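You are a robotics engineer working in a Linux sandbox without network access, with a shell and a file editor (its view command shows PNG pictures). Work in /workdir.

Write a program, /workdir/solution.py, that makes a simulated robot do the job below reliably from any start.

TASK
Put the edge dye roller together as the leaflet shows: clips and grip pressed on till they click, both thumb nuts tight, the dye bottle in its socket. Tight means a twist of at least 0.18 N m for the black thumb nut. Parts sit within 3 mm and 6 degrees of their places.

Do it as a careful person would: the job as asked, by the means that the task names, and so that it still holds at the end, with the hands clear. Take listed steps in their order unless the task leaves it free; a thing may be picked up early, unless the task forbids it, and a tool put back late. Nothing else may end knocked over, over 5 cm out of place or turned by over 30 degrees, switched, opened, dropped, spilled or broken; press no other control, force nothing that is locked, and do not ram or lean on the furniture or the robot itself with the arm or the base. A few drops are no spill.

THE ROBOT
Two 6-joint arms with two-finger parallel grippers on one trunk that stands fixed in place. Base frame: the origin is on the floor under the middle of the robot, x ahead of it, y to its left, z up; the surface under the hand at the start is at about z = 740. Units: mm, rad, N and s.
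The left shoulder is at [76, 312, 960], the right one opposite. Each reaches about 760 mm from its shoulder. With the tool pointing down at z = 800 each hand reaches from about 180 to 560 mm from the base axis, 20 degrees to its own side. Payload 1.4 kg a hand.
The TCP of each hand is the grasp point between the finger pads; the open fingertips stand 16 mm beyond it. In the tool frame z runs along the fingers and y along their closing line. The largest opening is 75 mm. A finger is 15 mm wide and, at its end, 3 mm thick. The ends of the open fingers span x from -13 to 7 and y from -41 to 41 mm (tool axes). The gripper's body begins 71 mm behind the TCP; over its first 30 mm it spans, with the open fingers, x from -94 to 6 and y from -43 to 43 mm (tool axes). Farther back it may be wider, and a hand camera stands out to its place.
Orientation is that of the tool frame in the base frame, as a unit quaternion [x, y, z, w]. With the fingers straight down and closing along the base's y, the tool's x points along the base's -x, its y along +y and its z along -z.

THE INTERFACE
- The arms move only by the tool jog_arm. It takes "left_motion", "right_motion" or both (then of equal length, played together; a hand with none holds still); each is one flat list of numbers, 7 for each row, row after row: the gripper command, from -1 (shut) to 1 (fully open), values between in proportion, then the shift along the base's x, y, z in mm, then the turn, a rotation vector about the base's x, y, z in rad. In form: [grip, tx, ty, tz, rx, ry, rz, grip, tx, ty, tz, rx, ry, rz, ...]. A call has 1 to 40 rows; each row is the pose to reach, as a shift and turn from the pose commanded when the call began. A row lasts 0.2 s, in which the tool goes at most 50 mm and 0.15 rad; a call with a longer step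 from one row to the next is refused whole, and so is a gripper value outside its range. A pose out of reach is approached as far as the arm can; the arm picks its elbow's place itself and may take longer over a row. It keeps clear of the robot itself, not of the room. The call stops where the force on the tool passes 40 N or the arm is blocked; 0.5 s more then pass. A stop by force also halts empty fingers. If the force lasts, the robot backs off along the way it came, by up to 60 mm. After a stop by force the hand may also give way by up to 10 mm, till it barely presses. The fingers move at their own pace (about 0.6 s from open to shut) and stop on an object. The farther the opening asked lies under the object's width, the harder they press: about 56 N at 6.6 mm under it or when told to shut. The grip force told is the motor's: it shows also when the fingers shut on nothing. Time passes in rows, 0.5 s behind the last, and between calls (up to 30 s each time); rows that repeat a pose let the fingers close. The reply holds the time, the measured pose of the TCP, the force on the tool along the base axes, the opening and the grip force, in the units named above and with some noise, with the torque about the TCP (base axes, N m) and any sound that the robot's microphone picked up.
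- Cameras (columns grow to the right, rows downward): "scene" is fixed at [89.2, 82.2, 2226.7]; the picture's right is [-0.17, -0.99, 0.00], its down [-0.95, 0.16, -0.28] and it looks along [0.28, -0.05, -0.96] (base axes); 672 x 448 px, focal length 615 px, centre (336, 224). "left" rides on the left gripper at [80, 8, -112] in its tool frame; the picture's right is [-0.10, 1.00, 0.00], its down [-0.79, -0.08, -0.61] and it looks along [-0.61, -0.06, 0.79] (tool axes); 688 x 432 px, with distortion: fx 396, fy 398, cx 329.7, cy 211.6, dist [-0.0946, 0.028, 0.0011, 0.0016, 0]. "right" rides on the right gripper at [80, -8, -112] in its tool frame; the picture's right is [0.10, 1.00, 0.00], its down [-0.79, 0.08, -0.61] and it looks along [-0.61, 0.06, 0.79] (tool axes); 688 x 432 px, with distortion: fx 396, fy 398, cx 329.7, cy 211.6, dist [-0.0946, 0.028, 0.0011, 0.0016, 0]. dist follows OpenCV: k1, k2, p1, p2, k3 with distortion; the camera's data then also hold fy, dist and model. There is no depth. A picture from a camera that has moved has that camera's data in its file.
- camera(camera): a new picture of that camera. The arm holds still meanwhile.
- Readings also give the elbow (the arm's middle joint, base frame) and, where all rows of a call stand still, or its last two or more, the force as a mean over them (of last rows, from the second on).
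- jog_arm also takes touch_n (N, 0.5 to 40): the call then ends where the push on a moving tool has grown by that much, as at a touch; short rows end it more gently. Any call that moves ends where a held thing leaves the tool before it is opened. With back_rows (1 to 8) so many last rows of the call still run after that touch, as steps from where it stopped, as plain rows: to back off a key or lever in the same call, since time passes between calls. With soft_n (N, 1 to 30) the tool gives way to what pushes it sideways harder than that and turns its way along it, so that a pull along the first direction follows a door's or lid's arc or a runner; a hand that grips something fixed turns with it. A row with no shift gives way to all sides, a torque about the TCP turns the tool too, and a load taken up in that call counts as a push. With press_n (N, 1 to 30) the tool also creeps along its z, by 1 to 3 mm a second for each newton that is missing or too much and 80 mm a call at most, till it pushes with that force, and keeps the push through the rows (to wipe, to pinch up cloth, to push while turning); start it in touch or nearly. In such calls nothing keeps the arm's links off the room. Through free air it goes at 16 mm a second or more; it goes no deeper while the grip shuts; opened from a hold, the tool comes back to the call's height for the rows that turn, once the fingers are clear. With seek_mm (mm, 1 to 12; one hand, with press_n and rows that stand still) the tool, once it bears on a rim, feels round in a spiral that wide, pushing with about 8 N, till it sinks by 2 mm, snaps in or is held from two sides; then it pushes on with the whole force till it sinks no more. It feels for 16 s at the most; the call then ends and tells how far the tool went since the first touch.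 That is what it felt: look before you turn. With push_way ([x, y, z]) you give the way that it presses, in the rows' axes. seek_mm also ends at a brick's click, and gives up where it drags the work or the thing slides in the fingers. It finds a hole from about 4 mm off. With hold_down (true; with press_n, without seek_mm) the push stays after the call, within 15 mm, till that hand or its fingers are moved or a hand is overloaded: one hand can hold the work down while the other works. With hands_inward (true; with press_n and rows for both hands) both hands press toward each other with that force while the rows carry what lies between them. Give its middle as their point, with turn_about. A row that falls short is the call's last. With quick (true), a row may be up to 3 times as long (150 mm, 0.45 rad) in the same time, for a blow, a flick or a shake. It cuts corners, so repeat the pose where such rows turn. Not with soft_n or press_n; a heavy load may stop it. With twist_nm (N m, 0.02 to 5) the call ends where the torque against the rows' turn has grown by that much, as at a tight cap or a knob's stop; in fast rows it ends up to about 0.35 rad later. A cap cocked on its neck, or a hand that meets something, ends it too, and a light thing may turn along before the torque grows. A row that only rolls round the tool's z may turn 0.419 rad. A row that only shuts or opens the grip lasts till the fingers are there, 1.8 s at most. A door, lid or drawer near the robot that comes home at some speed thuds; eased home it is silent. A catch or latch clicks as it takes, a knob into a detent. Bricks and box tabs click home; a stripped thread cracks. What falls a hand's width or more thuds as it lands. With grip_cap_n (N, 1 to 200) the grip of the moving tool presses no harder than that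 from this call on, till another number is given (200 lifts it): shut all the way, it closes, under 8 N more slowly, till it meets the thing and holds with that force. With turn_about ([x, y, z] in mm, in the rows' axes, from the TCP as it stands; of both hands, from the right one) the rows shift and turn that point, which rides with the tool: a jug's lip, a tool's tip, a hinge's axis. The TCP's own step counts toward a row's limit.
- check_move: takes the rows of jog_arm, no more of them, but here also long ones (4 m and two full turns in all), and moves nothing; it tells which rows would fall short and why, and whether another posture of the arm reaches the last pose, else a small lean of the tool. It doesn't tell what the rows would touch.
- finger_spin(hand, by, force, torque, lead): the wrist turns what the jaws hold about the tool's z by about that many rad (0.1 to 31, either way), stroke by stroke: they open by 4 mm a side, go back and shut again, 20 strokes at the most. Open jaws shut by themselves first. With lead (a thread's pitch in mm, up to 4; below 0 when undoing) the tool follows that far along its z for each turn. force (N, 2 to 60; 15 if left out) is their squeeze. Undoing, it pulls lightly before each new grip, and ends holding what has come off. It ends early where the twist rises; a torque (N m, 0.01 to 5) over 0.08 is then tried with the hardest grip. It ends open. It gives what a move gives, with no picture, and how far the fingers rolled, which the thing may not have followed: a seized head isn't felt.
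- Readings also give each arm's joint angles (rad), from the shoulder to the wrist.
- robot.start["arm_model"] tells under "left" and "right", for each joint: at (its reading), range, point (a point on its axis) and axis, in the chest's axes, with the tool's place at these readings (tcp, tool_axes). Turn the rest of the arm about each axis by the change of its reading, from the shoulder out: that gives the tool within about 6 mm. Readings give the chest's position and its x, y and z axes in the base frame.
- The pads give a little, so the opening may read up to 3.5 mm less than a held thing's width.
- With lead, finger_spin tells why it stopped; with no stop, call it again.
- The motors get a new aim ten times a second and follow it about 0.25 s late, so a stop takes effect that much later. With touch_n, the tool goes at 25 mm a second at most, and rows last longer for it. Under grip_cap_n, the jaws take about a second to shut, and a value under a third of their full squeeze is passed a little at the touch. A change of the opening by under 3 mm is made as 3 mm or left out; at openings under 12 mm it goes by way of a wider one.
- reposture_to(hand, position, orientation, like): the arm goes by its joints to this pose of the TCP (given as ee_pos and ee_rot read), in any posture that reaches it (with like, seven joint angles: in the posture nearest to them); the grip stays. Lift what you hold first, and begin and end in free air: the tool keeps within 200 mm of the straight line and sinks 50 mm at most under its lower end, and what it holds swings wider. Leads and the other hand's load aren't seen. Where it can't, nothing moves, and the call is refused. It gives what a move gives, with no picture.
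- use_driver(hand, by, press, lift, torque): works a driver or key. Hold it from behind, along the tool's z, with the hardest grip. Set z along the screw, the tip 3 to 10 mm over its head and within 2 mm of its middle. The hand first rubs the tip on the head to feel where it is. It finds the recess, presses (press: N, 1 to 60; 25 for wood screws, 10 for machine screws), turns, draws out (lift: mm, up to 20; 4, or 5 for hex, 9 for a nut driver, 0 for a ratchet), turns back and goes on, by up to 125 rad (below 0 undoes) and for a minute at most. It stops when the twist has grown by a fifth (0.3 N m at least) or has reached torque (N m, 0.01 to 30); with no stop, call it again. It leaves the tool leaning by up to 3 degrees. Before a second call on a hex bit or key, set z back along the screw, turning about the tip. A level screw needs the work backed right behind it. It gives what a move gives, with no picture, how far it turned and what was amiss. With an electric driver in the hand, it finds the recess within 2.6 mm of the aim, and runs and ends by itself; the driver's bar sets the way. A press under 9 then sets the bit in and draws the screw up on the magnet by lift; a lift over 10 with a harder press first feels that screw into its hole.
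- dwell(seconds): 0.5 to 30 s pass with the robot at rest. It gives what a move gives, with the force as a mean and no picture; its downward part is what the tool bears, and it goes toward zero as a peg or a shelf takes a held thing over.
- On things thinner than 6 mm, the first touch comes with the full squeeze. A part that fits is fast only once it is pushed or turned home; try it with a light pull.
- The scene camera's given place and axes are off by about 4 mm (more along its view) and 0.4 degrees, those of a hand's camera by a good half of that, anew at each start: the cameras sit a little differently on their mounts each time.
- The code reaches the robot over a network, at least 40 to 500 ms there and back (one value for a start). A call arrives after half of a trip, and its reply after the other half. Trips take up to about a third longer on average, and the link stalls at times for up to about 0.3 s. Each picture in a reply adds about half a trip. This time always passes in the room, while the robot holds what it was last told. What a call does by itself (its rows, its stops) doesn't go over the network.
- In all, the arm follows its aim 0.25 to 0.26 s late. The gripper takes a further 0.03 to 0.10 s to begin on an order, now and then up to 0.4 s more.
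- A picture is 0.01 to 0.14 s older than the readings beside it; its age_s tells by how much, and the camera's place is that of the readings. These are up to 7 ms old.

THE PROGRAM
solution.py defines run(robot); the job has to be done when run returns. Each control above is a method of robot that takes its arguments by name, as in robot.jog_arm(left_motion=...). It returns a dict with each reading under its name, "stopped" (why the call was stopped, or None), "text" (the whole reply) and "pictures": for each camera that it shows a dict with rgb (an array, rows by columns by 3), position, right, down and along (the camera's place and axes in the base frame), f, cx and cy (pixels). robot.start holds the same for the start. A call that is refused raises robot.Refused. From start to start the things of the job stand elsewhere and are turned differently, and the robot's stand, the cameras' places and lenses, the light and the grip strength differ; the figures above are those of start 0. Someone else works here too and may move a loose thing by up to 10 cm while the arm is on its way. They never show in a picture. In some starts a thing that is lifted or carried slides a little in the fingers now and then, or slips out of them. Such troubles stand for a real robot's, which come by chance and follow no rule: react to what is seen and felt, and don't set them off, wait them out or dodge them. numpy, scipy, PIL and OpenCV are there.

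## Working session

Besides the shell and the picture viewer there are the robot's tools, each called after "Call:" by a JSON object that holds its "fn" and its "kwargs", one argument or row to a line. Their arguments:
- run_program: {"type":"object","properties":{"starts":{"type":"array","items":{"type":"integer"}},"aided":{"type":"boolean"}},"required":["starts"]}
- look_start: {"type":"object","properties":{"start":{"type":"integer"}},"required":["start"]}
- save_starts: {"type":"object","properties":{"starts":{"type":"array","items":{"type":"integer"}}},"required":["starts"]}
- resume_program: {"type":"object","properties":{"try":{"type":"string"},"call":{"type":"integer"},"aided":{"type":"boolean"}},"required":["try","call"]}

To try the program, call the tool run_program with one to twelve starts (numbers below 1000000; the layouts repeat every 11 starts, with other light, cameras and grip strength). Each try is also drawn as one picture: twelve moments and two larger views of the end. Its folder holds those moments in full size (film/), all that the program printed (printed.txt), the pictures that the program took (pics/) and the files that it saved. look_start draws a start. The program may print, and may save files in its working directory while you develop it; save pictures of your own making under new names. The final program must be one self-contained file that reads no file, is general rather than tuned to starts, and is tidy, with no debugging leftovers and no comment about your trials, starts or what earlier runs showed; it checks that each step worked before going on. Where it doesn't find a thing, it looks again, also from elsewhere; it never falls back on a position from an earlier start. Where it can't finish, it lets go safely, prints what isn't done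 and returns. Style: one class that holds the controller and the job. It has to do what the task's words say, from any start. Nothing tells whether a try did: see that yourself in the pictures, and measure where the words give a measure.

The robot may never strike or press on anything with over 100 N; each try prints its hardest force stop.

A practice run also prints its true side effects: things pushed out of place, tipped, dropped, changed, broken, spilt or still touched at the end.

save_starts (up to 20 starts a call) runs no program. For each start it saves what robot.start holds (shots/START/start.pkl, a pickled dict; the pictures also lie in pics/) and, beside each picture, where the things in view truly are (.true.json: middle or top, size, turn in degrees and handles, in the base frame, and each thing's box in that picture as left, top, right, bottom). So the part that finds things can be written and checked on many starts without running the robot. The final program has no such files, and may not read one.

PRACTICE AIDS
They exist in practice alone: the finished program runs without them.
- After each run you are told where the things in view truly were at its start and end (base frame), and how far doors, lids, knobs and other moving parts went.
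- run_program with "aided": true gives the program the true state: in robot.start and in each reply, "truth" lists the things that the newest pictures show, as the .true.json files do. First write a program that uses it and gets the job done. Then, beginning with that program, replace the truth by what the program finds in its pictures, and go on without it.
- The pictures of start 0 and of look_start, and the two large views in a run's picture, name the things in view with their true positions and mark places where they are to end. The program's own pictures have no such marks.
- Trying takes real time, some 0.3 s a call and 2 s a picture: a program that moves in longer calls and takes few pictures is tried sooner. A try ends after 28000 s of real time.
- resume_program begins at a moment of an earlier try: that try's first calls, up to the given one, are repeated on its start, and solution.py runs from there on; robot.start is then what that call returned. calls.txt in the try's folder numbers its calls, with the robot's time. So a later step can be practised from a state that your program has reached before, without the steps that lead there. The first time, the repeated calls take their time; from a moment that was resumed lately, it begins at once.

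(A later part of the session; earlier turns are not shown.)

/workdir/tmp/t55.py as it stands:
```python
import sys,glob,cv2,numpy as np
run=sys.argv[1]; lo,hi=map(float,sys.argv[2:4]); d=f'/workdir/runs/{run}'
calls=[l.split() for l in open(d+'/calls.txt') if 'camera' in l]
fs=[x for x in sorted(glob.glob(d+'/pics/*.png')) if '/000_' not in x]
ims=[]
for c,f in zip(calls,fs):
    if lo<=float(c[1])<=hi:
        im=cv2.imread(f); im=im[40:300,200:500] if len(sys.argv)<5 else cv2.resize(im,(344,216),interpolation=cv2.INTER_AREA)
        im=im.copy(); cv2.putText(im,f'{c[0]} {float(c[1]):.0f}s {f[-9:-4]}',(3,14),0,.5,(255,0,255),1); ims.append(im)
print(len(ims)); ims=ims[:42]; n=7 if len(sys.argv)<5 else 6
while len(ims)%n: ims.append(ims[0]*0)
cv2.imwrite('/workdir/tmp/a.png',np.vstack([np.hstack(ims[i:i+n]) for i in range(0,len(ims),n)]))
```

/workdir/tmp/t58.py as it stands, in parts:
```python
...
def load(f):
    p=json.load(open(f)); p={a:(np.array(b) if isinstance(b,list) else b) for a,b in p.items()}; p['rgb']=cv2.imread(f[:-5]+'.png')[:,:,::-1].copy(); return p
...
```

```bash
cd /workdir; cat > tmp/u1.py <<'E'
import glob,json,numpy as np
np.set_printoptions(precision=2,suppress=True)
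d='/workdir/runs/022_start162'
calls=[l.split() for l in open(d+'/calls.txt') if 'camera' in l]
fs=[x for x in sorted(glob.glob(d+'/pics/*.png')) if '/000_' not in x]
for c,f in zip(calls,fs):
    if c[0] in ('330','333','448','452','454','457'):
        j=json.load(open(f[:-4]+'.json')); print(c[0],f[-14:],{k:(np.array(v) if isinstance(v,list) else v) for k,v in j.items() if k in('position','right','down','along')})
E
python3 tmp/u1.py; sed -n 1,147p src/c_arm.py
```

```text
330 /373_right.png {'position': array([ 600.6, -231.1,  858.4]), 'right': array([-0.97,  0.2 , -0.16]), 'down': array([-0.15,  0.08,  0.99]), 'along': array([ 0.21,  0.98, -0.04])}
333 /376_right.png {'position': array([ 621.1, -208.2,  810.9]), 'right': array([-0.96,  0.22, -0.15]), 'down': array([-0.14,  0.07,  0.99]), 'along': array([ 0.23,  0.97, -0.03])}
448 /497_right.png {'position': array([ 610.4, -238.4,  830.9]), 'right': array([-0.97,  0.22, -0.13]), 'down': array([-0.14, -0.05,  0.99]), 'along': array([0.21, 0.97, 0.08])}
452 /501_right.png {'position': array([ 619.5, -200.9,  791.7]), 'right': array([-0.97,  0.21, -0.13]), 'down': array([-0.15, -0.06,  0.99]), 'along': array([0.2 , 0.97, 0.09])}
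454 /503_right.png {'position': array([ 622. , -199.2,  776.8]), 'right': array([-0.97,  0.22, -0.13]), 'down': array([-0.15, -0.07,  0.99]), 'along': array([0.2 , 0.97, 0.1 ])}
457 /506_right.png {'position': array([ 622.9, -198.6,  799.1]), 'right': array([-0.97,  0.21, -0.13]), 'down': array([-0.14, -0.07,  0.99]), 'along': array([0.2 , 0.97, 0.1 ])}


# ---------------------------------------------------------------- the arm and its hand

DOWN = np.diag([-1.0, 1.0, -1.0])
UPPER_ARM, FOREARM, WRIST_LINK, ELBOW_BEND, SHOULDER_OUT = 264.0, 252.24, 74.0, 0.2402, 20.0
WRIST_TO_TCP = np.array([44.0, 0.0, 166.3])
LIMITS = np.array([(-1.6, 1.6), (-0.6, 1.9), (0.42, 2.8), (-1.5, 1.5), (-1.5, 1.5), (-2.03, 2.03)])
STIFFNESS = np.array([80.0, 80.0, 80.0, 10.0, 10.0, 10.0])
DRAG = np.array([3.5, -8.0, 8.0, 6.0, -5.0, 5.0]) * 1e-3
FLAW_DOUBT = np.square(np.r_[[rad(1.9)] * 6, [rad(2.4)] * 4, [2.2] * 3, [rad(0.7)] * 3, [1.9 / 300] * 9,
                             [1.0] * 3, [rad(0.2)] * 3])
FLAWS = len(FLAW_DOUBT)
TRUNK_FRONT, TRUNK_TOP = 160.0, 870.0
HAND_CORNERS = np.array([(x, y * side, z) for side in SIDES for x, y, z in (
    (7, 41, 16), (10, 60, -60), (-102, 60, -45), (-90, 45, -215), (0, 45, -215), (106, 24, -100), (106, 24, -138))])
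WIDEST = 75.0
FINGERTIP = 16.0
LEAN_STEP = 7.5


def forward(shoulder, q):
    a, b, t = q[1], q[1] + q[2] - ELBOW_BEND, q[1] + q[2] + q[3]
    out = SHOULDER_OUT + UPPER_ARM * np.sin(a) + FOREARM * np.sin(b) + WRIST_LINK * np.sin(t)
    up = UPPER_ARM * np.cos(a) + FOREARM * np.cos(b) + WRIST_LINK * np.cos(t)
    R = rot(Z * q[0]) @ rot(Y * (t - np.pi)) @ rot(X * q[4]) @ rot(Z * q[5]) @ DOWN
    return frame(shoulder + (out * np.cos(q[0]), out * np.sin(q[0]), up) + R @ WRIST_TO_TCP, R)


def inverse(shoulder, poses, offsets=0.0):
    """Joint angles for tool poses, and the room left to the joints' limits and the trunk (negative: out of reach)."""
    R, (low, high) = poses[..., :3, :3], LIMITS.T + offsets
    wrist = poses[..., :3, 3] - R @ WRIST_TO_TCP - shoulder
    az = np.arctan2(wrist[..., 1], wrist[..., 0])
    c, s = np.cos(az), np.sin(az)
    across = c[..., None] * R[..., 1, :] - s[..., None] * R[..., 0, :]
    t = np.pi + np.arctan2(-c * R[..., 0, 2] - s * R[..., 1, 2], -R[..., 2, 2])
    out = np.hypot(wrist[..., 0], wrist[..., 1]) - SHOULDER_OUT - WRIST_LINK * np.sin(t)
    up = wrist[..., 2] - WRIST_LINK * np.cos(t)
    stretch = (out ** 2 + up ** 2 - UPPER_ARM ** 2 - FOREARM ** 2) / (2 * UPPER_ARM * FOREARM)
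    longest = np.cos(low[2] - ELBOW_BEND)
    bend = np.arccos(np.clip(stretch, -1, longest))
    a = np.arctan2(out, up) - np.arctan2(FOREARM * np.sin(bend), UPPER_ARM + FOREARM * np.cos(bend))
    q = np.stack([az, a, bend + ELBOW_BEND, t - a - bend - ELBOW_BEND, np.arcsin(np.clip(across[..., 2], -1, 1)),
                  np.arctan2(-across[..., 0], across[..., 1])], -1)
    room = np.minimum(q - low, high - q)
    room[..., 2] = np.minimum(high[2] - q[..., 2], (longest - stretch) * 2)
    ahead, above = (poses[..., k, 3:] + R[..., k, :] @ HAND_CORNERS.T - edge
                    for k, edge in ((0, TRUNK_FRONT), (2, TRUNK_TOP)))
    return q, np.minimum(room.min(-1), (np.maximum(ahead, above).min(-1) - 25) / 150)


def jacobian(shoulder, q):
    here = forward(shoulder, q)
    outward, across = np.array([np.cos(q[0]), np.sin(q[0]), 0]), np.array([-np.sin(q[0]), np.cos(q[0]), 0])
    a, b, t = q[1], q[1] + q[2] - ELBOW_BEND, q[1] + q[2] + q[3]
    links = [SHOULDER_OUT * outward] + [size * (np.sin(lean) * outward + np.cos(lean) * Z)
                                        for size, lean in ((UPPER_ARM, a), (FOREARM, b), (WRIST_LINK, t))]
    pivots = shoulder + np.cumsum([np.zeros(3), *links, np.zeros(3)], axis=0)
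    axes = np.array([Z, across, across, across, np.sin(t) * Z - np.cos(t) * outward, -here[:3, 2]])
    return np.r_[np.cross(axes, here[:3, 3] - pivots).T, axes.T]


def joint_flaws(shoulder, pose):
    J = jacobian(shoulder, inverse(shoulder, pose)[0])
    return np.c_[J, J[:, 1:5] * J[2, 1:5] / 1000]


@cache
def mid_flaws(*shoulder):
    middle = np.add(shoulder, (340, -50 * np.sign(shoulder[1]), -110))
    return middle, joint_flaws(np.array(shoulder), frame(middle, aimed(0, 10, 0))) * np.repeat((1, 0), 3)[:, None]


def flaw_basis(shoulder, pose):
    """How the true tool pose departs from the read one: by the joints' offsets and sag, by a shift and turn of the
    whole arm, by a warp of its space, and by what is left over here and now."""
    middle, there = mid_flaws(*shoulder)
    warp = np.kron(pose[:3, 3] - middle, np.eye(6, 3))
    return np.c_[joint_flaws(shoulder, pose) - there, np.eye(6), warp, np.eye(6)]


def within_reach(shoulder, pose):
    """The pose, moved level along the arm and tipped as far as it takes to reach it."""
    if inverse(shoulder, pose)[1] >= 0.015:
        return pose
    outward = unit((pose[:3, 3] - shoulder) * (1, 1, 0))
    shifts, tips = np.arange(-120, 121, 3), np.arange(-24, 25, 1.5)
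    tries = np.array([[nudged(pose, np.r_[ORIGIN, np.cross(Z, outward) * rad(tip)])] * len(shifts) for tip in tips])
    tries[..., :3, 3] += np.outer(shifts, outward)
    worth = np.minimum(inverse(shoulder, tries)[1], 0.015) * 1e4 - np.hypot(shifts, 4 * tips[:, None])
    return tries[np.unravel_index(worth.argmax(), worth.shape)]


def eased(length, pace):
    """Fractions of a move, one a row, that speed up to pace mm a row and slow down again."""
    for count in range(1, 200):
        steps = np.minimum(np.minimum(np.arange(count) + 1, count - np.arange(count)) * pace / 3, pace)
        if steps.sum() >= length:
            break
    return np.cumsum(steps) / steps.sum()


def line_to(start, end, pace):
    return [nudged(start, gap(end, start) * s) for s in eased(distance(start, end), pace)]


def aimed(azimuth, pitch, roll):
    return turn(Z, azimuth) @ turn(Y, -pitch) @ turn(Z, roll) @ DOWN


def finger_shape(side):
    """The part of a finger that the hand's camera sees, with its pad in the plane y = 0."""
    knee = [(7.05, 0.06, -11), (7.05, 7.54, -11), (-29.5, 0.9, -11), (-29.5, 2.9, -11)]
    tip = [(x, y, 16.1) for x in (-5.4, 6.9) for y in (0.06, 2.84)]
    root = [(7.5, 0.06, -50), (7.5, 23.4, -50), (-40.2, 0.9, -30), (-40.2, 2.9, -30)]
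    form = shape(hull(np.array(tip + knee) * (1, side, 1), 'black', 1.5),
                 hull(np.array(knee + root) * (1, side, 1), 'black', 3))
    x, z = form.rows[:, 0, 0], form.rows[:, 0, 2]
    seen = (z > -45) & ((z > -27) | (x > 0))
    form.rows, form.tones = form.rows[seen], form.tones[seen]
    return form


FINGERS = {side: finger_shape(side) for side in SIDES}
KNUCKLES = {side: shape(hull(np.array([(x, y, z) for x, z in ((8, -46), (8, -75), (-100, -75), (-100, -40), (-60, -30),
                                                              (-40, -22)) for y in (-0.5, 25 if z < -39 else 6)])
                             * (1, side, 1), 'black', edges=False)) for side in SIDES}
PALM = shape(box((-100, 10), (-64, 64), (-100, -60), 'black', edges=False))


def hand_items(tool, opening):
    """The hand as placed shapes that can hide things from its camera."""
    return [(PALM, tool)] + [(forms[side], tool @ frame((0, side * opening / 2, 0)))
                             for side in SIDES for forms in (FINGERS, KNUCKLES)]


def along_line(corners, step):
    corners = np.array(corners, float)
    return np.concatenate([np.linspace(a, b, int(norm(b - a) / step) + 2) for a, b in zip(corners, corners[1:])])


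def lattice(low, high, step):
    axes = [np.linspace(a, b, int((b - a) / step + 0.999) + 1) for a, b in zip(low, high)]
    return np.stack(np.meshgrid(*axes), -1).reshape(-1, 3)
```

```bash
cd /workdir; awk '{d=$2-p; p=$2; if ($2>440 && $2<590) printf "%s:%s(%.1f) ", $1, substr($4,1,1), d}' runs/022_start162/calls.txt; echo; cat dev/wrap.py | head -120
```

```text
220:j(7.5) 221:j(6.4) 222:c(0.1) 223:j(2.8) 224:j(1.8) 225:j(2.0) 226:c(0.0) 227:j(2.4) 228:c(0.0) 229:j(1.3) 230:j(2.8) 231:c(0.1) 232:j(4.4) 233:c(0.1) 234:j(2.8) 235:c(0.1) 236:j(1.9) 237:j(1.8) 238:c(0.1) 239:j(2.1) 240:j(2.2) 241:j(2.0) 242:j(2.6) 243:j(2.6) 244:j(2.0) 245:j(3.2) 246:c(0.0) 247:j(4.9) 248:j(4.7) 249:j(0.8) 250:j(1.0) 251:j(2.1) 252:j(1.5) 253:j(1.1) 254:j(5.6) 255:j(4.7) 256:c(0.0) 257:j(1.6) 258:j(1.7) 259:j(1.8) 260:c(0.1) 261:j(2.3) 262:c(0.0) 263:j(1.9) 264:c(0.1) 265:j(1.2) 266:j(2.8) 267:c(0.1) 268:j(5.7) 269:c(0.2) 270:j(2.5) 271:c(0.1) 272:j(2.0) 273:j(1.8) 274:j(1.8) 275:j(2.0) 276:j(2.6) 277:j(2.6) 278:j(2.0) 279:j(3.3) 280:c(0.1) 281:j(4.8) 282:j(4.6) 283:j(0.8) 284:j(1.0) 285:j(2.2) 286:j(1.5) 287:j(1.8) 288:j(6.6) 289:j(4.9) 290:c(0.0) 291:j(1.6) 
"""dev wrapper: logging, snapshots, resume"""
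exec(open('/workdir/dev/env.py').read())
import io,copy,traceback
KINDS={k.name:k for k in FIXTURES+STEPS}
class P(pickle.Pickler):
    def persistent_id(s,o):
        if isinstance(o,Record) and hasattr(o,'spins') and KINDS.get(o.name) is o: return o.name
class U(pickle.Unpickler):
    def persistent_load(s,n): return KINDS[n]
def dumps(o):
    b=io.BytesIO(); P(b).dump(o); return b.getvalue()
def loads(b): return U(io.BytesIO(b)).load()
class Spy:
    def __init__(s,r,n=0): s.r=r; s.n=n; s.start=r.start; s.Refused=r.Refused; s.clock=r.start.get('clock',0); s.truth=r.start.get('truth'); s.job=None
    def __getattr__(s,name):
        def f(**k):
            if s.job is not None: s.job.snapshot()
            s.n+=1; r=getattr(s.r,name)(**k); s.clock=r.get('clock',s.clock); s.truth=r.get('truth',s.truth)
            if name=='camera' and s.job is not None:
                p=r['pictures'][k['camera']]; pickle.dump((dict(p,rgb=cv2.imencode('.png',p['rgb'],[cv2.IMWRITE_PNG_COMPRESSION,1])[1]),k['camera']),open(f'st/p{s.n}.pkl','wb'))
            if name!='camera':
                x=[l for l in r['text'].split('\n') if l and not l.startswith(('left_','right_','chest','clock','left joints','right joints','stops so far'))]
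                if x: s.job.log('   !!',' / '.join(x)[:330])
                pickle.dump((s.n,name,k,{a:b for a,b in r.items() if a not in('pictures','truth')}),s.job.mvf); s.job.mvf.flush()
            return r
        return f
SKIP=('robot','logf','mvf','overview','reply','t0')
def fmt(v,d=1): return '('+' '.join(f'{x:.{d}f}' for x in np.ravel(v))+')'
def tw(t): return fmt(t[:3])+fmt(np.degrees(t[3:]))
def pf(M): return fmt(M[:3,3])+fmt(Rotation.from_matrix(M[:3,:3]).as_euler('ZYX',degrees=True))
class Dev(Job):
    def __init__(s,robot,state=None,n=0):
        s.logf=open('log.txt','w'); s.mvf=open('mv.pkl','wb'); os.makedirs('st',exist_ok=True); s.t0=time.process_time(); s.line=[]
        spy=Spy(robot,n)
        if state is None: Job.__init__(s,spy)
        else:
            s.__dict__.update(loads(open(state,'rb').read())); s.robot=spy; s.overview=None; s.line=[]
        spy.job=s
    def log(s,*a):
        s.flush(); print(f'[{s.robot.n} {s.robot.clock:.0f}s]',*a,file=s.logf,flush=True)
    def flush(s):
        if s.line: l=s.line; s.line=[]; print('      ',' '.join(l),file=s.logf,flush=True)
    def snapshot(s):
        open(f'st/{s.robot.n}.pkl','wb').write(dumps({k:v for k,v in s.__dict__.items() if k not in SKIP}))
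    def snap(s,arm):
        v=Job.snap(s,arm); s.flush(); s.line=[f'pic{s.robot.n} {arm.name[0]}']; return v
    def measure(s,view,thing,*k):
        def rel(): return inv(s.tool(view.arm))@s.pose_of(thing)
        a=rel(); r=Job.measure(s,view,thing,*k); d=in_axes(s.tool(view.arm))@gap(rel(),a)
        s.line.append(f'{thing.sort.name[:7]}:{r:.2f}{fmt(d[:3])}{np.degrees(norm(d[3:])):.1f}' ); return r
    def search_wider(s,view,thing,d):
        a=inv(s.tool(view.arm))@s.pose_of(thing); Job.search_wider(s,view,thing,d); d=in_axes(s.tool(view.arm))@gap(inv(s.tool(view.arm))@s.pose_of(thing),a)
        s.line.append(f'WIDE:{thing.agreement:.2f}{fmt(d[:3])}{np.degrees(norm(d[3:])):.1f}')
    def recognise(s,view,sort,spot,reach,*k):
        f=Job.recognise(s,view,sort,spot,reach,*k)
        s.log('recognise',sort.name,fmt(spot,0),reach,*((f'{f.score:.2f}',pf(f.fit.pose),'askew'*int(f.own_doubt[2,2]>1)) if f else ())); return f
    def find(s,sort):
        Job.find(s,sort); t=s.known(sort)[-1]; s.log('FOUND',sort.name,pf(t.pose))
    def note(s,what,thing,seat,*x):
        x=[round(v,2) if isinstance(v,float) else v for v in x]
        if thing is None: return s.log(('== ' if not x else '')+what,*x)
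        a=thing.arm; s.log(what,thing.sort.name,seat,tw(s.off_seat(thing,seat)),*x,*(('F',fmt(a.force),'lag',fmt(s.tool(a)[:3,3]-s.planned(a)[:3,3])) if a else ()))
    def pick(s,move):
        thing=move.thing; T=thing.pose@move.spin@move.grasp.pose@move.skew; G=move.goal@move.grasp.pose
        s.log('PICK',thing.sort.name,pf(thing.pose),move.arm.name,'seat',move.seat,f'cost {move.cost:.1f} w {move.grasp.pinch.width} skew {fmt(np.degrees(rotvec(move.skew)),0)} z',fmt(T[:3,2],2),'x',fmt(T[:3,0],2),'-> z',fmt(G[:3,2],2),'x',fmt(G[:3,0],2)); Job.pick(s,move)
        s.log('held',f'open {move.arm.opening}','vs plan',tw(gap(thing.pose@move.grasp.pose,np.eye(4))))
    def lose(s,thing,why):
        s.log('LOST',thing.sort.name,why); Job.lose(s,thing,why)
    def go(s,fn,limit=2400):
        lib.watchdog(limit)
        try: fn()
        except BaseException: s.log(traceback.format_exc()); print(traceback.format_exc()[-700:])
        s.snapshot(); s.log('END cpu',round(time.process_time()-s.t0))
        for a in s.arms: s.log(a.name,'flaws',fmt(np.degrees(a.flaws[:6])))
def restore(run,n):
    """the job as it was after call n of a run (offline)"""
    j=Job.__new__(Job); j.__dict__.update(loads(open(f'/workdir/runs/{run}/st/{n}.pkl','rb').read())); return j
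def picture(run,k):
    d=f'/workdir/runs/{run}'
    if os.path.exists(f'{d}/st/p{k}.pkl'):
        p,h=pickle.load(open(f'{d}/st/p{k}.pkl','rb')); p['rgb']=cv2.imdecode(p['rgb'],1); return p,h
    calls=[int(l.split()[0]) for l in open(d+'/calls.txt') if 'camera' in l]
    f=[x for x in sorted(glob.glob(d+'/pics/*.json')) if '/000_' not in x and 'true' not in x][calls.index(k)]; p=json.load(open(f)); p={a:(np.array(b) if isinstance(b,list) else b) for a,b in p.items()}
    p['rgb']=cv2.imread(f[:-5]+'.png')[:,:,::-1].copy(); return p,f[:-5].split('_')[-1]
class Dropper(Dev):
    """lets go of one part on its way, to practise the recovery"""
    def insert(s,move):
        s.count=getattr(s,'count',Counter()); s.count[move.thing.sort.name]+=1
        s.armed=s.drop is not None and s.drop[0]==move.thing.sort.name and s.count[s.drop[0]]==s.drop[2]
        try: return Dev.insert(s,move)
        finally: s.armed=False
    def send(s,arm,commands,**o):
        if getattr(s,'armed',False) and arm.load and len(commands)>8:
            s.armed=False; k=max(1,int(len(commands)*s.drop[1])); s.drop=None
            rows=[]
            for c in commands[:k+3]:
                b=rows[-1] if rows else arm.aim; n=int(distance(c,b)/44)+1; rows+=[nudged(b,gap(c,b)*(i+1)/n) for i in range(n)]
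            rows=rows[:40]; load=arm.load; g=min(1,2*(arm.opening+14)/WIDEST-1)
            r=s.robot.jog_arm(**{arm.name+'_motion':[float(v) for i,row in enumerate(rows) for v in (g if i>=len(rows)-4 else -1,*gap(row,arm.aim))]})
            s.absorb(r); arm.aim=arm.read if r['stopped'] else rows[-1]; s.log('DROP',load.sort.name,pf(s.pose_of(load))); s.open_to(arm,0)
        return Job.send(s,arm,commands,**o)
class Collector(Dropper):
    def find(s,sort):
        if s.drop is not None or sort is not CHEEK: return Dropper.find(s,sort)
        spot=carry(s.hints['cheek'][-1],sort.middle)
        for away,side in ((250,0),(290,1),(250,-1)):
            s.go_and_look(spot,away=away,side=side); s.log('VIEW',s.robot.n)
        for arm in s.arms: s.park(arm)
        s.robot.camera(camera='scene'); s.log('SCENE',s.robot.n); json.dump(s.robot.truth,open('truth.json','w'),default=lambda o:np.asarray(o).tolist())
        raise SystemExit
```

View /workdir/runs/022_start162/pics/376_right.png

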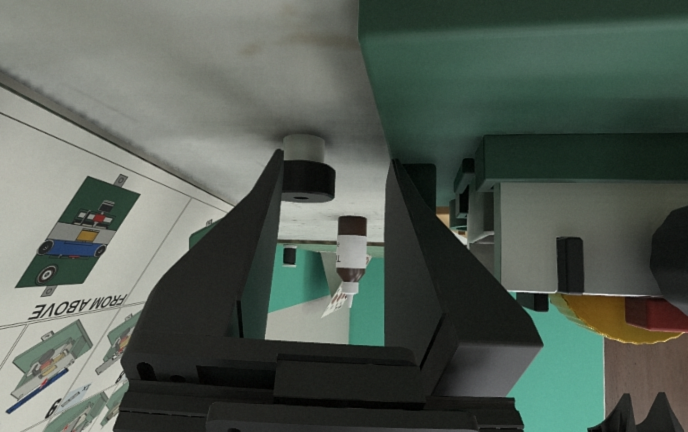

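```bash
cd /workdir; cat > solution.py <<'E'
def run(robot):
    print(robot.start['text'][:1500])
    print(robot.dwell(seconds=0.5)['text'][:900])
E
```

```text
(no output)
```

Call:
{"fn": "resume_program", "kwargs": {
  "try": "022_start162",
  "call": 332
}}

```text
start 162: the program ran to its end; ended at 665 s after 1 calls; force stops 1, the hardest at 40 N; side effects: none; picture: runs/023_start162/film.png
truly, at the start (base frame, mm): dye trough middle [364.0, 333.0, 763.0], turned 103.0 degrees; small dye bottle middle [673.0, 212.0, 789.0], turned 105.0 degrees; bearing cheek middle [447.0, 252.0, 772.0], turned -75.0 degrees; bearing cheek middle [463.0, 194.0, 772.0], turned -75.0 degrees; black wiper bar middle [544.0, 237.0, 761.0], turned -75.0 degrees; brass roller middle [409.0, -231.0, 781.0], turned 167.0 degrees; steel work plate middle [425.0, -376.0, 763.0], turned -103.0 degrees; blue guide fence middle [407.0, -448.0, 771.0], turned -103.0 degrees; red bearing clip middle [418.0, 8.0, 747.0], turned -54.0 degrees; red bearing clip middle [552.0, 435.0, 747.0], turned 111.0 degrees; black turning grip middle [506.0, -208.0, 765.0], turned -103.0 degrees; black thumb nut middle [650.0, -57.0, 752.0], turned 107.0 degrees; black thumb nut middle [616.0, -237.0, 752.0], turned -159.0 degrees; roller rest middle [437.0, -326.0, 762.0], turned -103.0 degrees; roller parts board middle [482.0, 236.0, 750.0], turned -75.0 degrees
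truly, at the end (base frame, mm): dye trough middle [532.0, -51.0, 766.0], turned -90.0 degrees; small dye bottle middle [673.0, 212.0, 789.0], turned 105.0 degrees; bearing cheek middle [533.0, -86.0, 775.0], turned -90.0 degrees; bearing cheek middle [533.0, -14.0, 775.0], turned -90.0 degrees; black wiper bar middle [558.0, -50.0, 794.0], turned -90.0 degrees; brass roller middle [525.0, -58.0, 788.0], turned 180.0 degrees; steel work plate middle [425.0, -376.0, 763.0], turned -103.0 degrees; blue guide fence middle [407.0, -448.0, 771.0], turned -103.0 degrees; red bearing clip middle [525.0, -86.0, 800.0], turned -89.0 degrees; red bearing clip middle [525.0, -14.0, 800.0], turned 90.0 degrees; black turning grip middle [525.0, -109.0, 788.0], turned 179.0 degrees; black thumb nut middle [650.0, -57.0, 752.0], turned 107.0 degrees; leaflet middle [850.0, 44.0, 873.0], turned -100.0 degrees; roller rest middle [436.0, -326.0, 762.0], turned -103.0 degrees; roller parts board middle [482.0, 236.0, 750.0], turned -75.0 degrees
clock: 664.1
left_ee_pos: [174.9, 627.8, 1025.9]
left_ee_rot: [-0.558, 0.819, 0.088, 0.099]
left_wrist_force: [0.1, -0.4, -0.3]
left_ft_torque: [-0.01, 0.0, 0.01]
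left_gripper_width: 75.1
left_gripper_force: 0.0
left_joint angles: [-1.216, 0.23, 0.0, 1.372, 1.276, 1.6, -0.023]
left_elbow: [87.9, 375.0, 1217.0]
right_ee_pos: [655.2, -74.6, 804.7]
right_ee_rot: [-0.552, 0.713, 0.228, 0.367]
right_wrist_force: [-3.3, -2.9, 0.7]
right_ft_torque: [-0.01, 0.18, 0.02]
right_gripper_width: 39.1
right_gripper_force: 0.4
right_joint angles: [0.232, 1.339, 0.0, 0.536, 0.663, 0.866, -0.859]
right_elbow: [329.0, -236.0, 1021.0]
right joints allow a turn about the tool's z of: [0.0, -1.047]
chest position: [-0.2, 0.1, 960.1]
chest axes: [[1.0, 0.0, 0.0001], [0.0, 1.0, 0.0], [-0.0001, 0.0, 1.0]]
stops so far: 1, the hardest at 40 N
stopped in row 4 (right hand): the force on the tool passed its limit at 40 N (the readings are from after the stop); the commanded pose is now the measured one
clock: 665.2
left_ee_pos: [175.1, 627.7, 1026.0]
left_ee_rot: [-0.558, 0.819, 0.088, 0.099]
left_wrist_force: [0.2, -0.5, -0.3]
left_mean force: [0.12, -0.12, -0.09]
left_ft_torque: [0.01, 0.01, -0.02]
left_gripper_width: 75.1
left_gripper_force: 0.1
left_joint angles: [-1.216, 0.23, 0.0, 1.372, 1.276, 1.6, -0.023]
left_elbow: [87.9, 375.0, 1217.0]
right_ee_pos: [650.9, -75.9, 789.4]
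right_ee_rot: [-0.55, 0.72, 0.233, 0.354]
right_wrist_force: [8.3, 0.8, -2.6]
right_mean force: [7.8, 1.21, -1.35]
right_ft_torque: [0.06, 0.08, 0.05]
right_gripper_width: 39.1
right_gripper_force: 0.0
right_joint angles: [0.232, 1.375, 0.0, 0.513, 0.682, 0.866, -0.859]
right_elbow: [330.9, -235.9, 1011.2]
chest position: [-0.1, 0.1, 960.1]
chest axes: [[1.0, 0.0, 0.0], [0.0, 1.0, 0.0], [0.0, 0.0, 1.0]]
stops so far: 1, the hardest at 40 N
```

```bash
cd /workdir; cp old/solution_022.py solution.py; cat > tmp/u2.py <<'E'
import glob,pickle,numpy as np
np.set_printoptions(precision=2,suppress=True)
tot=0; low=[]
for f in sorted(glob.glob('/workdir/runs/0*/mv.pkl')):
    run=f.split('/')[-2]
    if int(run[:3])<12: continue
    fh=open(f,'rb'); prev=None
    for _ in range(5000):
        try: n,name,k,r=pickle.load(fh)
        except Exception: break
        if name!='jog_arm': continue
        h='left' if 'left_motion' in k else 'right'
        q=r[h+'_joint angles']; tot+=1
        if q[3]<0.75: low.append(q[3])
        if r['stopped'] and 'torque' not in r['stopped']:
            print(run,n,h,'elbow',q[3],'before',prev and prev[h+'_joint angles'][3],'rows',len(k[h+'_motion'])//7,r['stopped'][:70],np.round(r[h+'_ee_pos']))
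        prev=r
print(tot,len(low),np.histogram(low,[0,.45,.5,.55,.6,.65,.7,.75])[0])
E
timeout 200 python3 tmp/u2.py | cut -c1-200 | tail -50
```

```text
012_start3 153 right elbow 1.009 before 1.047 rows 14 stopped in row 12 (right hand): the held thing left the tool; the comm [534. -15. 824.]
012_start3 179 left elbow 1.724 before 1.758 rows 14 stopped in row 13 (left hand): the held thing left the tool; the comma [533. 264. 827.]
012_start3 202 left elbow 0.949 before 0.934 rows 10 stopped in row 10 (left hand): the force on the tool passed its limit  [543. -23. 829.]
012_start3 227 left elbow 1.042 before 1.045 rows 8 stopped in row 8 (left hand): the arm was blocked; the commanded pose  [536. -22. 828.]
013_start10 228 right elbow 1.197 before 1.204 rows 17 stopped in row 17 (right hand): the arm was blocked; the commanded pos [468. 152. 811.]
013_start10 229 right elbow 1.176 before 1.197 rows 31 stopped in row 31 (right hand): the arm was blocked; the commanded pos [467. 153. 812.]
013_start10 230 right elbow 1.15 before 1.176 rows 38 stopped in row 38 (right hand): the arm was blocked; the commanded pos [466. 153. 813.]
013_start4 235 right elbow 0.771 before 0.941 rows 27 stopped in row 14 (right hand): the held thing left the tool; the comm [483.  -7. 842.]
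013_start4 259 right elbow 0.976 before 1.044 rows 35 stopped in row 16 (right hand): the held thing left the tool; the comm [423. -48. 876.]
013_start4 280 right elbow 0.986 before 1.049 rows 35 stopped in row 15 (right hand): the held thing left the tool; the comm [422. -51. 874.]
013_start4 298 right elbow 1.03 before 1.035 rows 35 stopped in row 30 (right hand): the held thing left the tool; the comm [450. -19. 879.]
013_start4 319 right elbow 0.995 before 1.049 rows 36 stopped in row 16 (right hand): the held thing left the tool; the comm [468.  -6. 865.]
013_start8 180 left elbow 1.1 before 1.105 rows 15 stopped in row 15 (left hand): the arm was blocked; the commanded pose [517. -18. 815.]
013_start8 200 left elbow 1.127 before 1.101 rows 15 stopped in row 15 (left hand): the arm was blocked; the commanded pose [517. -17. 815.]
013_start9 132 left elbow 1.241 before 1.354 rows 27 stopped in row 15 (left hand): the held thing left the tool; the comma [483.  59. 847.]
013_start9 162 left elbow 0.948 before 1.395 rows 20 stopped in row 12 (left hand): the held thing left the tool; the comma [479.  73. 856.]
013_start9 219 left elbow 1.232 before 1.34 rows 27 stopped in row 11 (left hand): the held thing left the tool; the comma [480.  69. 848.]
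013_start9 292 left elbow 1.246 before 1.349 rows 27 stopped in row 11 (left hand): the held thing left the tool; the comma [480.  70. 847.]
013_start9 347 left elbow 1.239 before 1.353 rows 27 stopped in row 13 (left hand): the held thing left the tool; the comma [485.  67. 846.]
014_start5 110 left elbow 1.93 before 1.958 rows 13 stopped in row 11 (left hand): the held thing left the tool; the comma [505. 291. 828.]
014_start7 273 left elbow 1.089 before 1.068 rows 22 stopped in row 12 (left hand): the arm was blocked (hand on something  [568.  10. 812.]
015_start110 565 right elbow 1.075 before 1.028 rows 28 stopped in row 27 (right hand): the held thing left the tool; the comm [474. -29. 843.]
015_start111 52 right elbow 2.255 before 1.669 rows 32 stopped in row 31 (right hand): the held thing left the tool; the comm [ 476. -196.  840.]
015_start111 816 right elbow 0.97 before 0.77 rows 26 stopped in row 22 (right hand): the held thing left the tool; the comm [ 571. -182.  846.]
015_start114 249 left elbow 2.398 before 2.32 rows 13 stopped in row 7 (left hand): the force on the tool passed its limit a [532. 213. 807.]
015_start115 316 right elbow 1.766 before 1.791 rows 16 stopped in row 11 (right hand): the held thing left the tool; the comm [ 505. -441.  795.]
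018_start129 141 left elbow 1.016 before 2.389 rows 24 stopped in row 15 (left hand): the held thing left the tool; the comma [551. -16. 924.]
019_start140 658 right elbow 2.047 before 1.635 rows 18 stopped in row 10 (right hand): the held thing left the tool; the comm [368. -52. 810.]
020_start149 102 left elbow 2.11 before 2.142 rows 12 stopped in row 12 (left hand): the held thing left the tool; the comma [410. 296. 816.]
021_start14 94 left elbow 1.681 before 1.721 rows 13 stopped in row 13 (left hand): the held thing left the tool; the comma [528. 205. 819.]
021_start22 108 left elbow 1.161 before 0.696 rows 28 stopped in row 27 (left hand): the held thing left the tool; the comma [526. -50. 835.]
31035 1707 [ 79  42  87 149 207 369 774]
```

```bash
cd /workdir; cat > tmp/u3.py <<'E'
import glob,cv2,numpy as np
d='/workdir/runs/022_start162'
calls=[l.split() for l in open(d+'/calls.txt') if 'camera' in l]
fs=[x for x in sorted(glob.glob(d+'/pics/*.png')) if '/000_' not in x]
ims=[]
for c,f in zip(calls,fs):
    if c[0] in ('271','280','326','328','336','371'):
        im=cv2.imread(f)[:300,150:600]; im=cv2.resize(im,None,fx=1.4,fy=1.4,interpolation=cv2.INTER_CUBIC); cv2.putText(im,c[0],(3,14),0,.5,(255,0,255),1); ims.append(im)
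cv2.imwrite('/workdir/tmp/a.png',np.vstack([np.hstack(ims[:3]),np.hstack(ims[3:])]))
E
python3 tmp/u3.py
```

```text
(no output)
```

View /workdir/tmp/a.png

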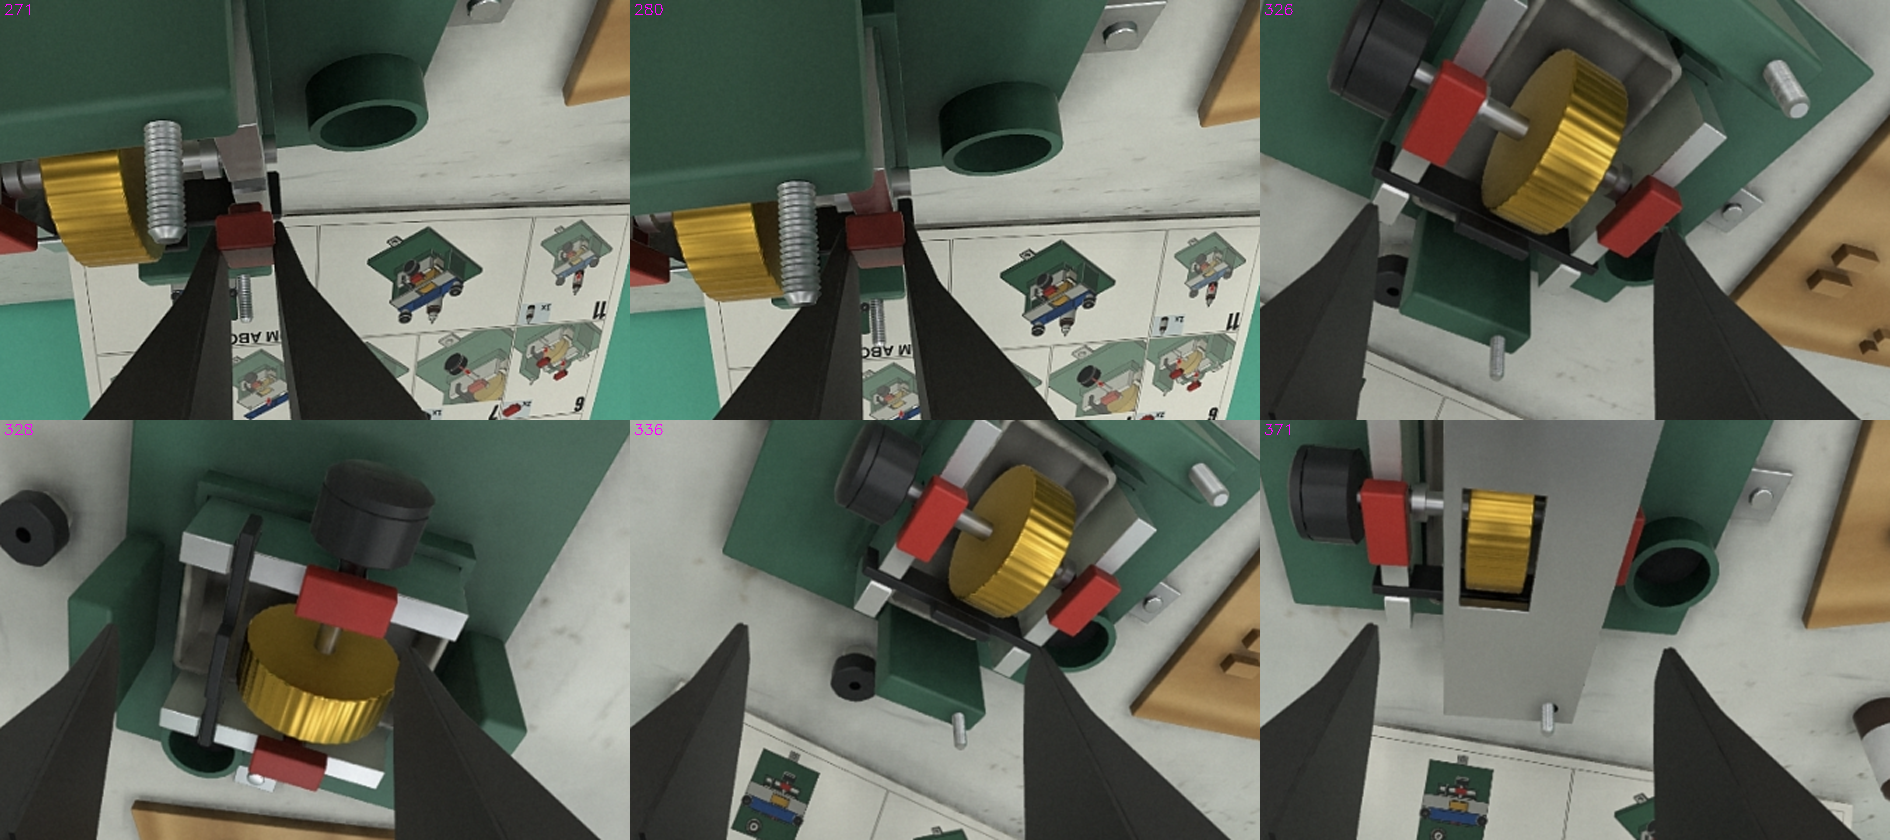

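```bash
cd /workdir; ls runs/022_start162/film; cat > tmp/u4.py <<'E'
import glob,cv2,numpy as np
ims=[]
for s in range(155,167):
    im=cv2.imread(f'/workdir/runs/022_start{s}/film.png')[600:,:640]
    m=(im[...,0]>200)&(im[...,1]<60)&(im[...,2]>200); ys,xs=np.nonzero(m); cy=int(np.median(ys))
    c=im[max(cy-55,0):max(cy-55,0)+110].copy(); c=cv2.resize(c,None,fx=1.5,fy=1.5,interpolation=cv2.INTER_CUBIC); cv2.putText(c,str(s),(3,20),0,.7,(255,255,255),2); ims.append(c)
cv2.imwrite('/workdir/tmp/a.png',np.vstack([np.hstack(ims[i:i+2]) for i in range(0,12,2)]))
E
python3 tmp/u4.py
```

```text
00_0s.png
01_39s.png
02_110s.png
03_161s.png
04_230s.png
05_362s.png
06_507s.png
07_790s.png
08_932s.png
09_1100s.png
10_1372s.png
11_1571s.png
```

View /workdir/tmp/a.png

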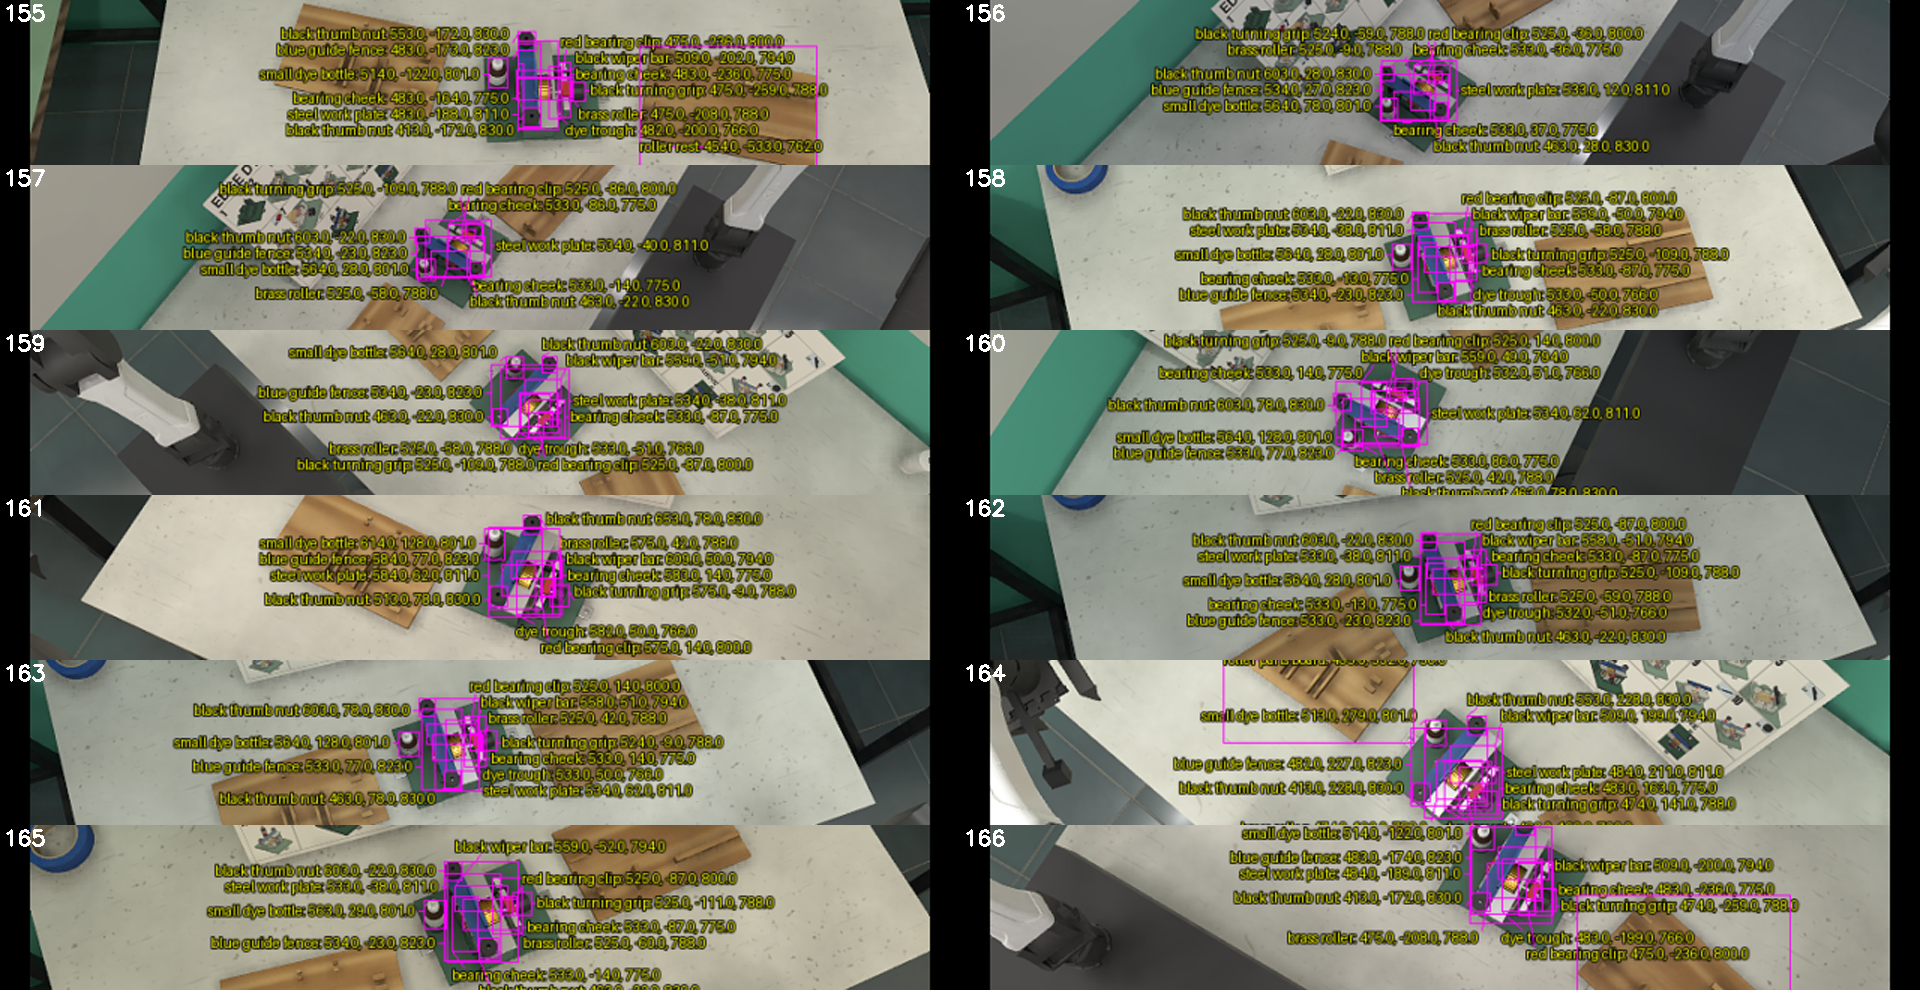

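```bash
cd /workdir; python3 tmp/t55.py 022_start162 1480 1600 full; ls runs/022_start162/pics | tail -12 | tr '\n' ' '; ls -t tmp/*.py | head -8; grep -l "to_y" tmp/*.py
```

```text
10
727_left.json 727_left.png 729_left.json 729_left.png 732_left.json 732_left.png 734_left.json 734_left.png 737_left.json 737_left.png 750_left.json 750_left.png tmp/u4.py
tmp/u3.py
tmp/u2.py
tmp/u1.py
tmp/t59.py
tmp/t58.py
tmp/t57.py
tmp/t56.py
tmp/t59.py
```

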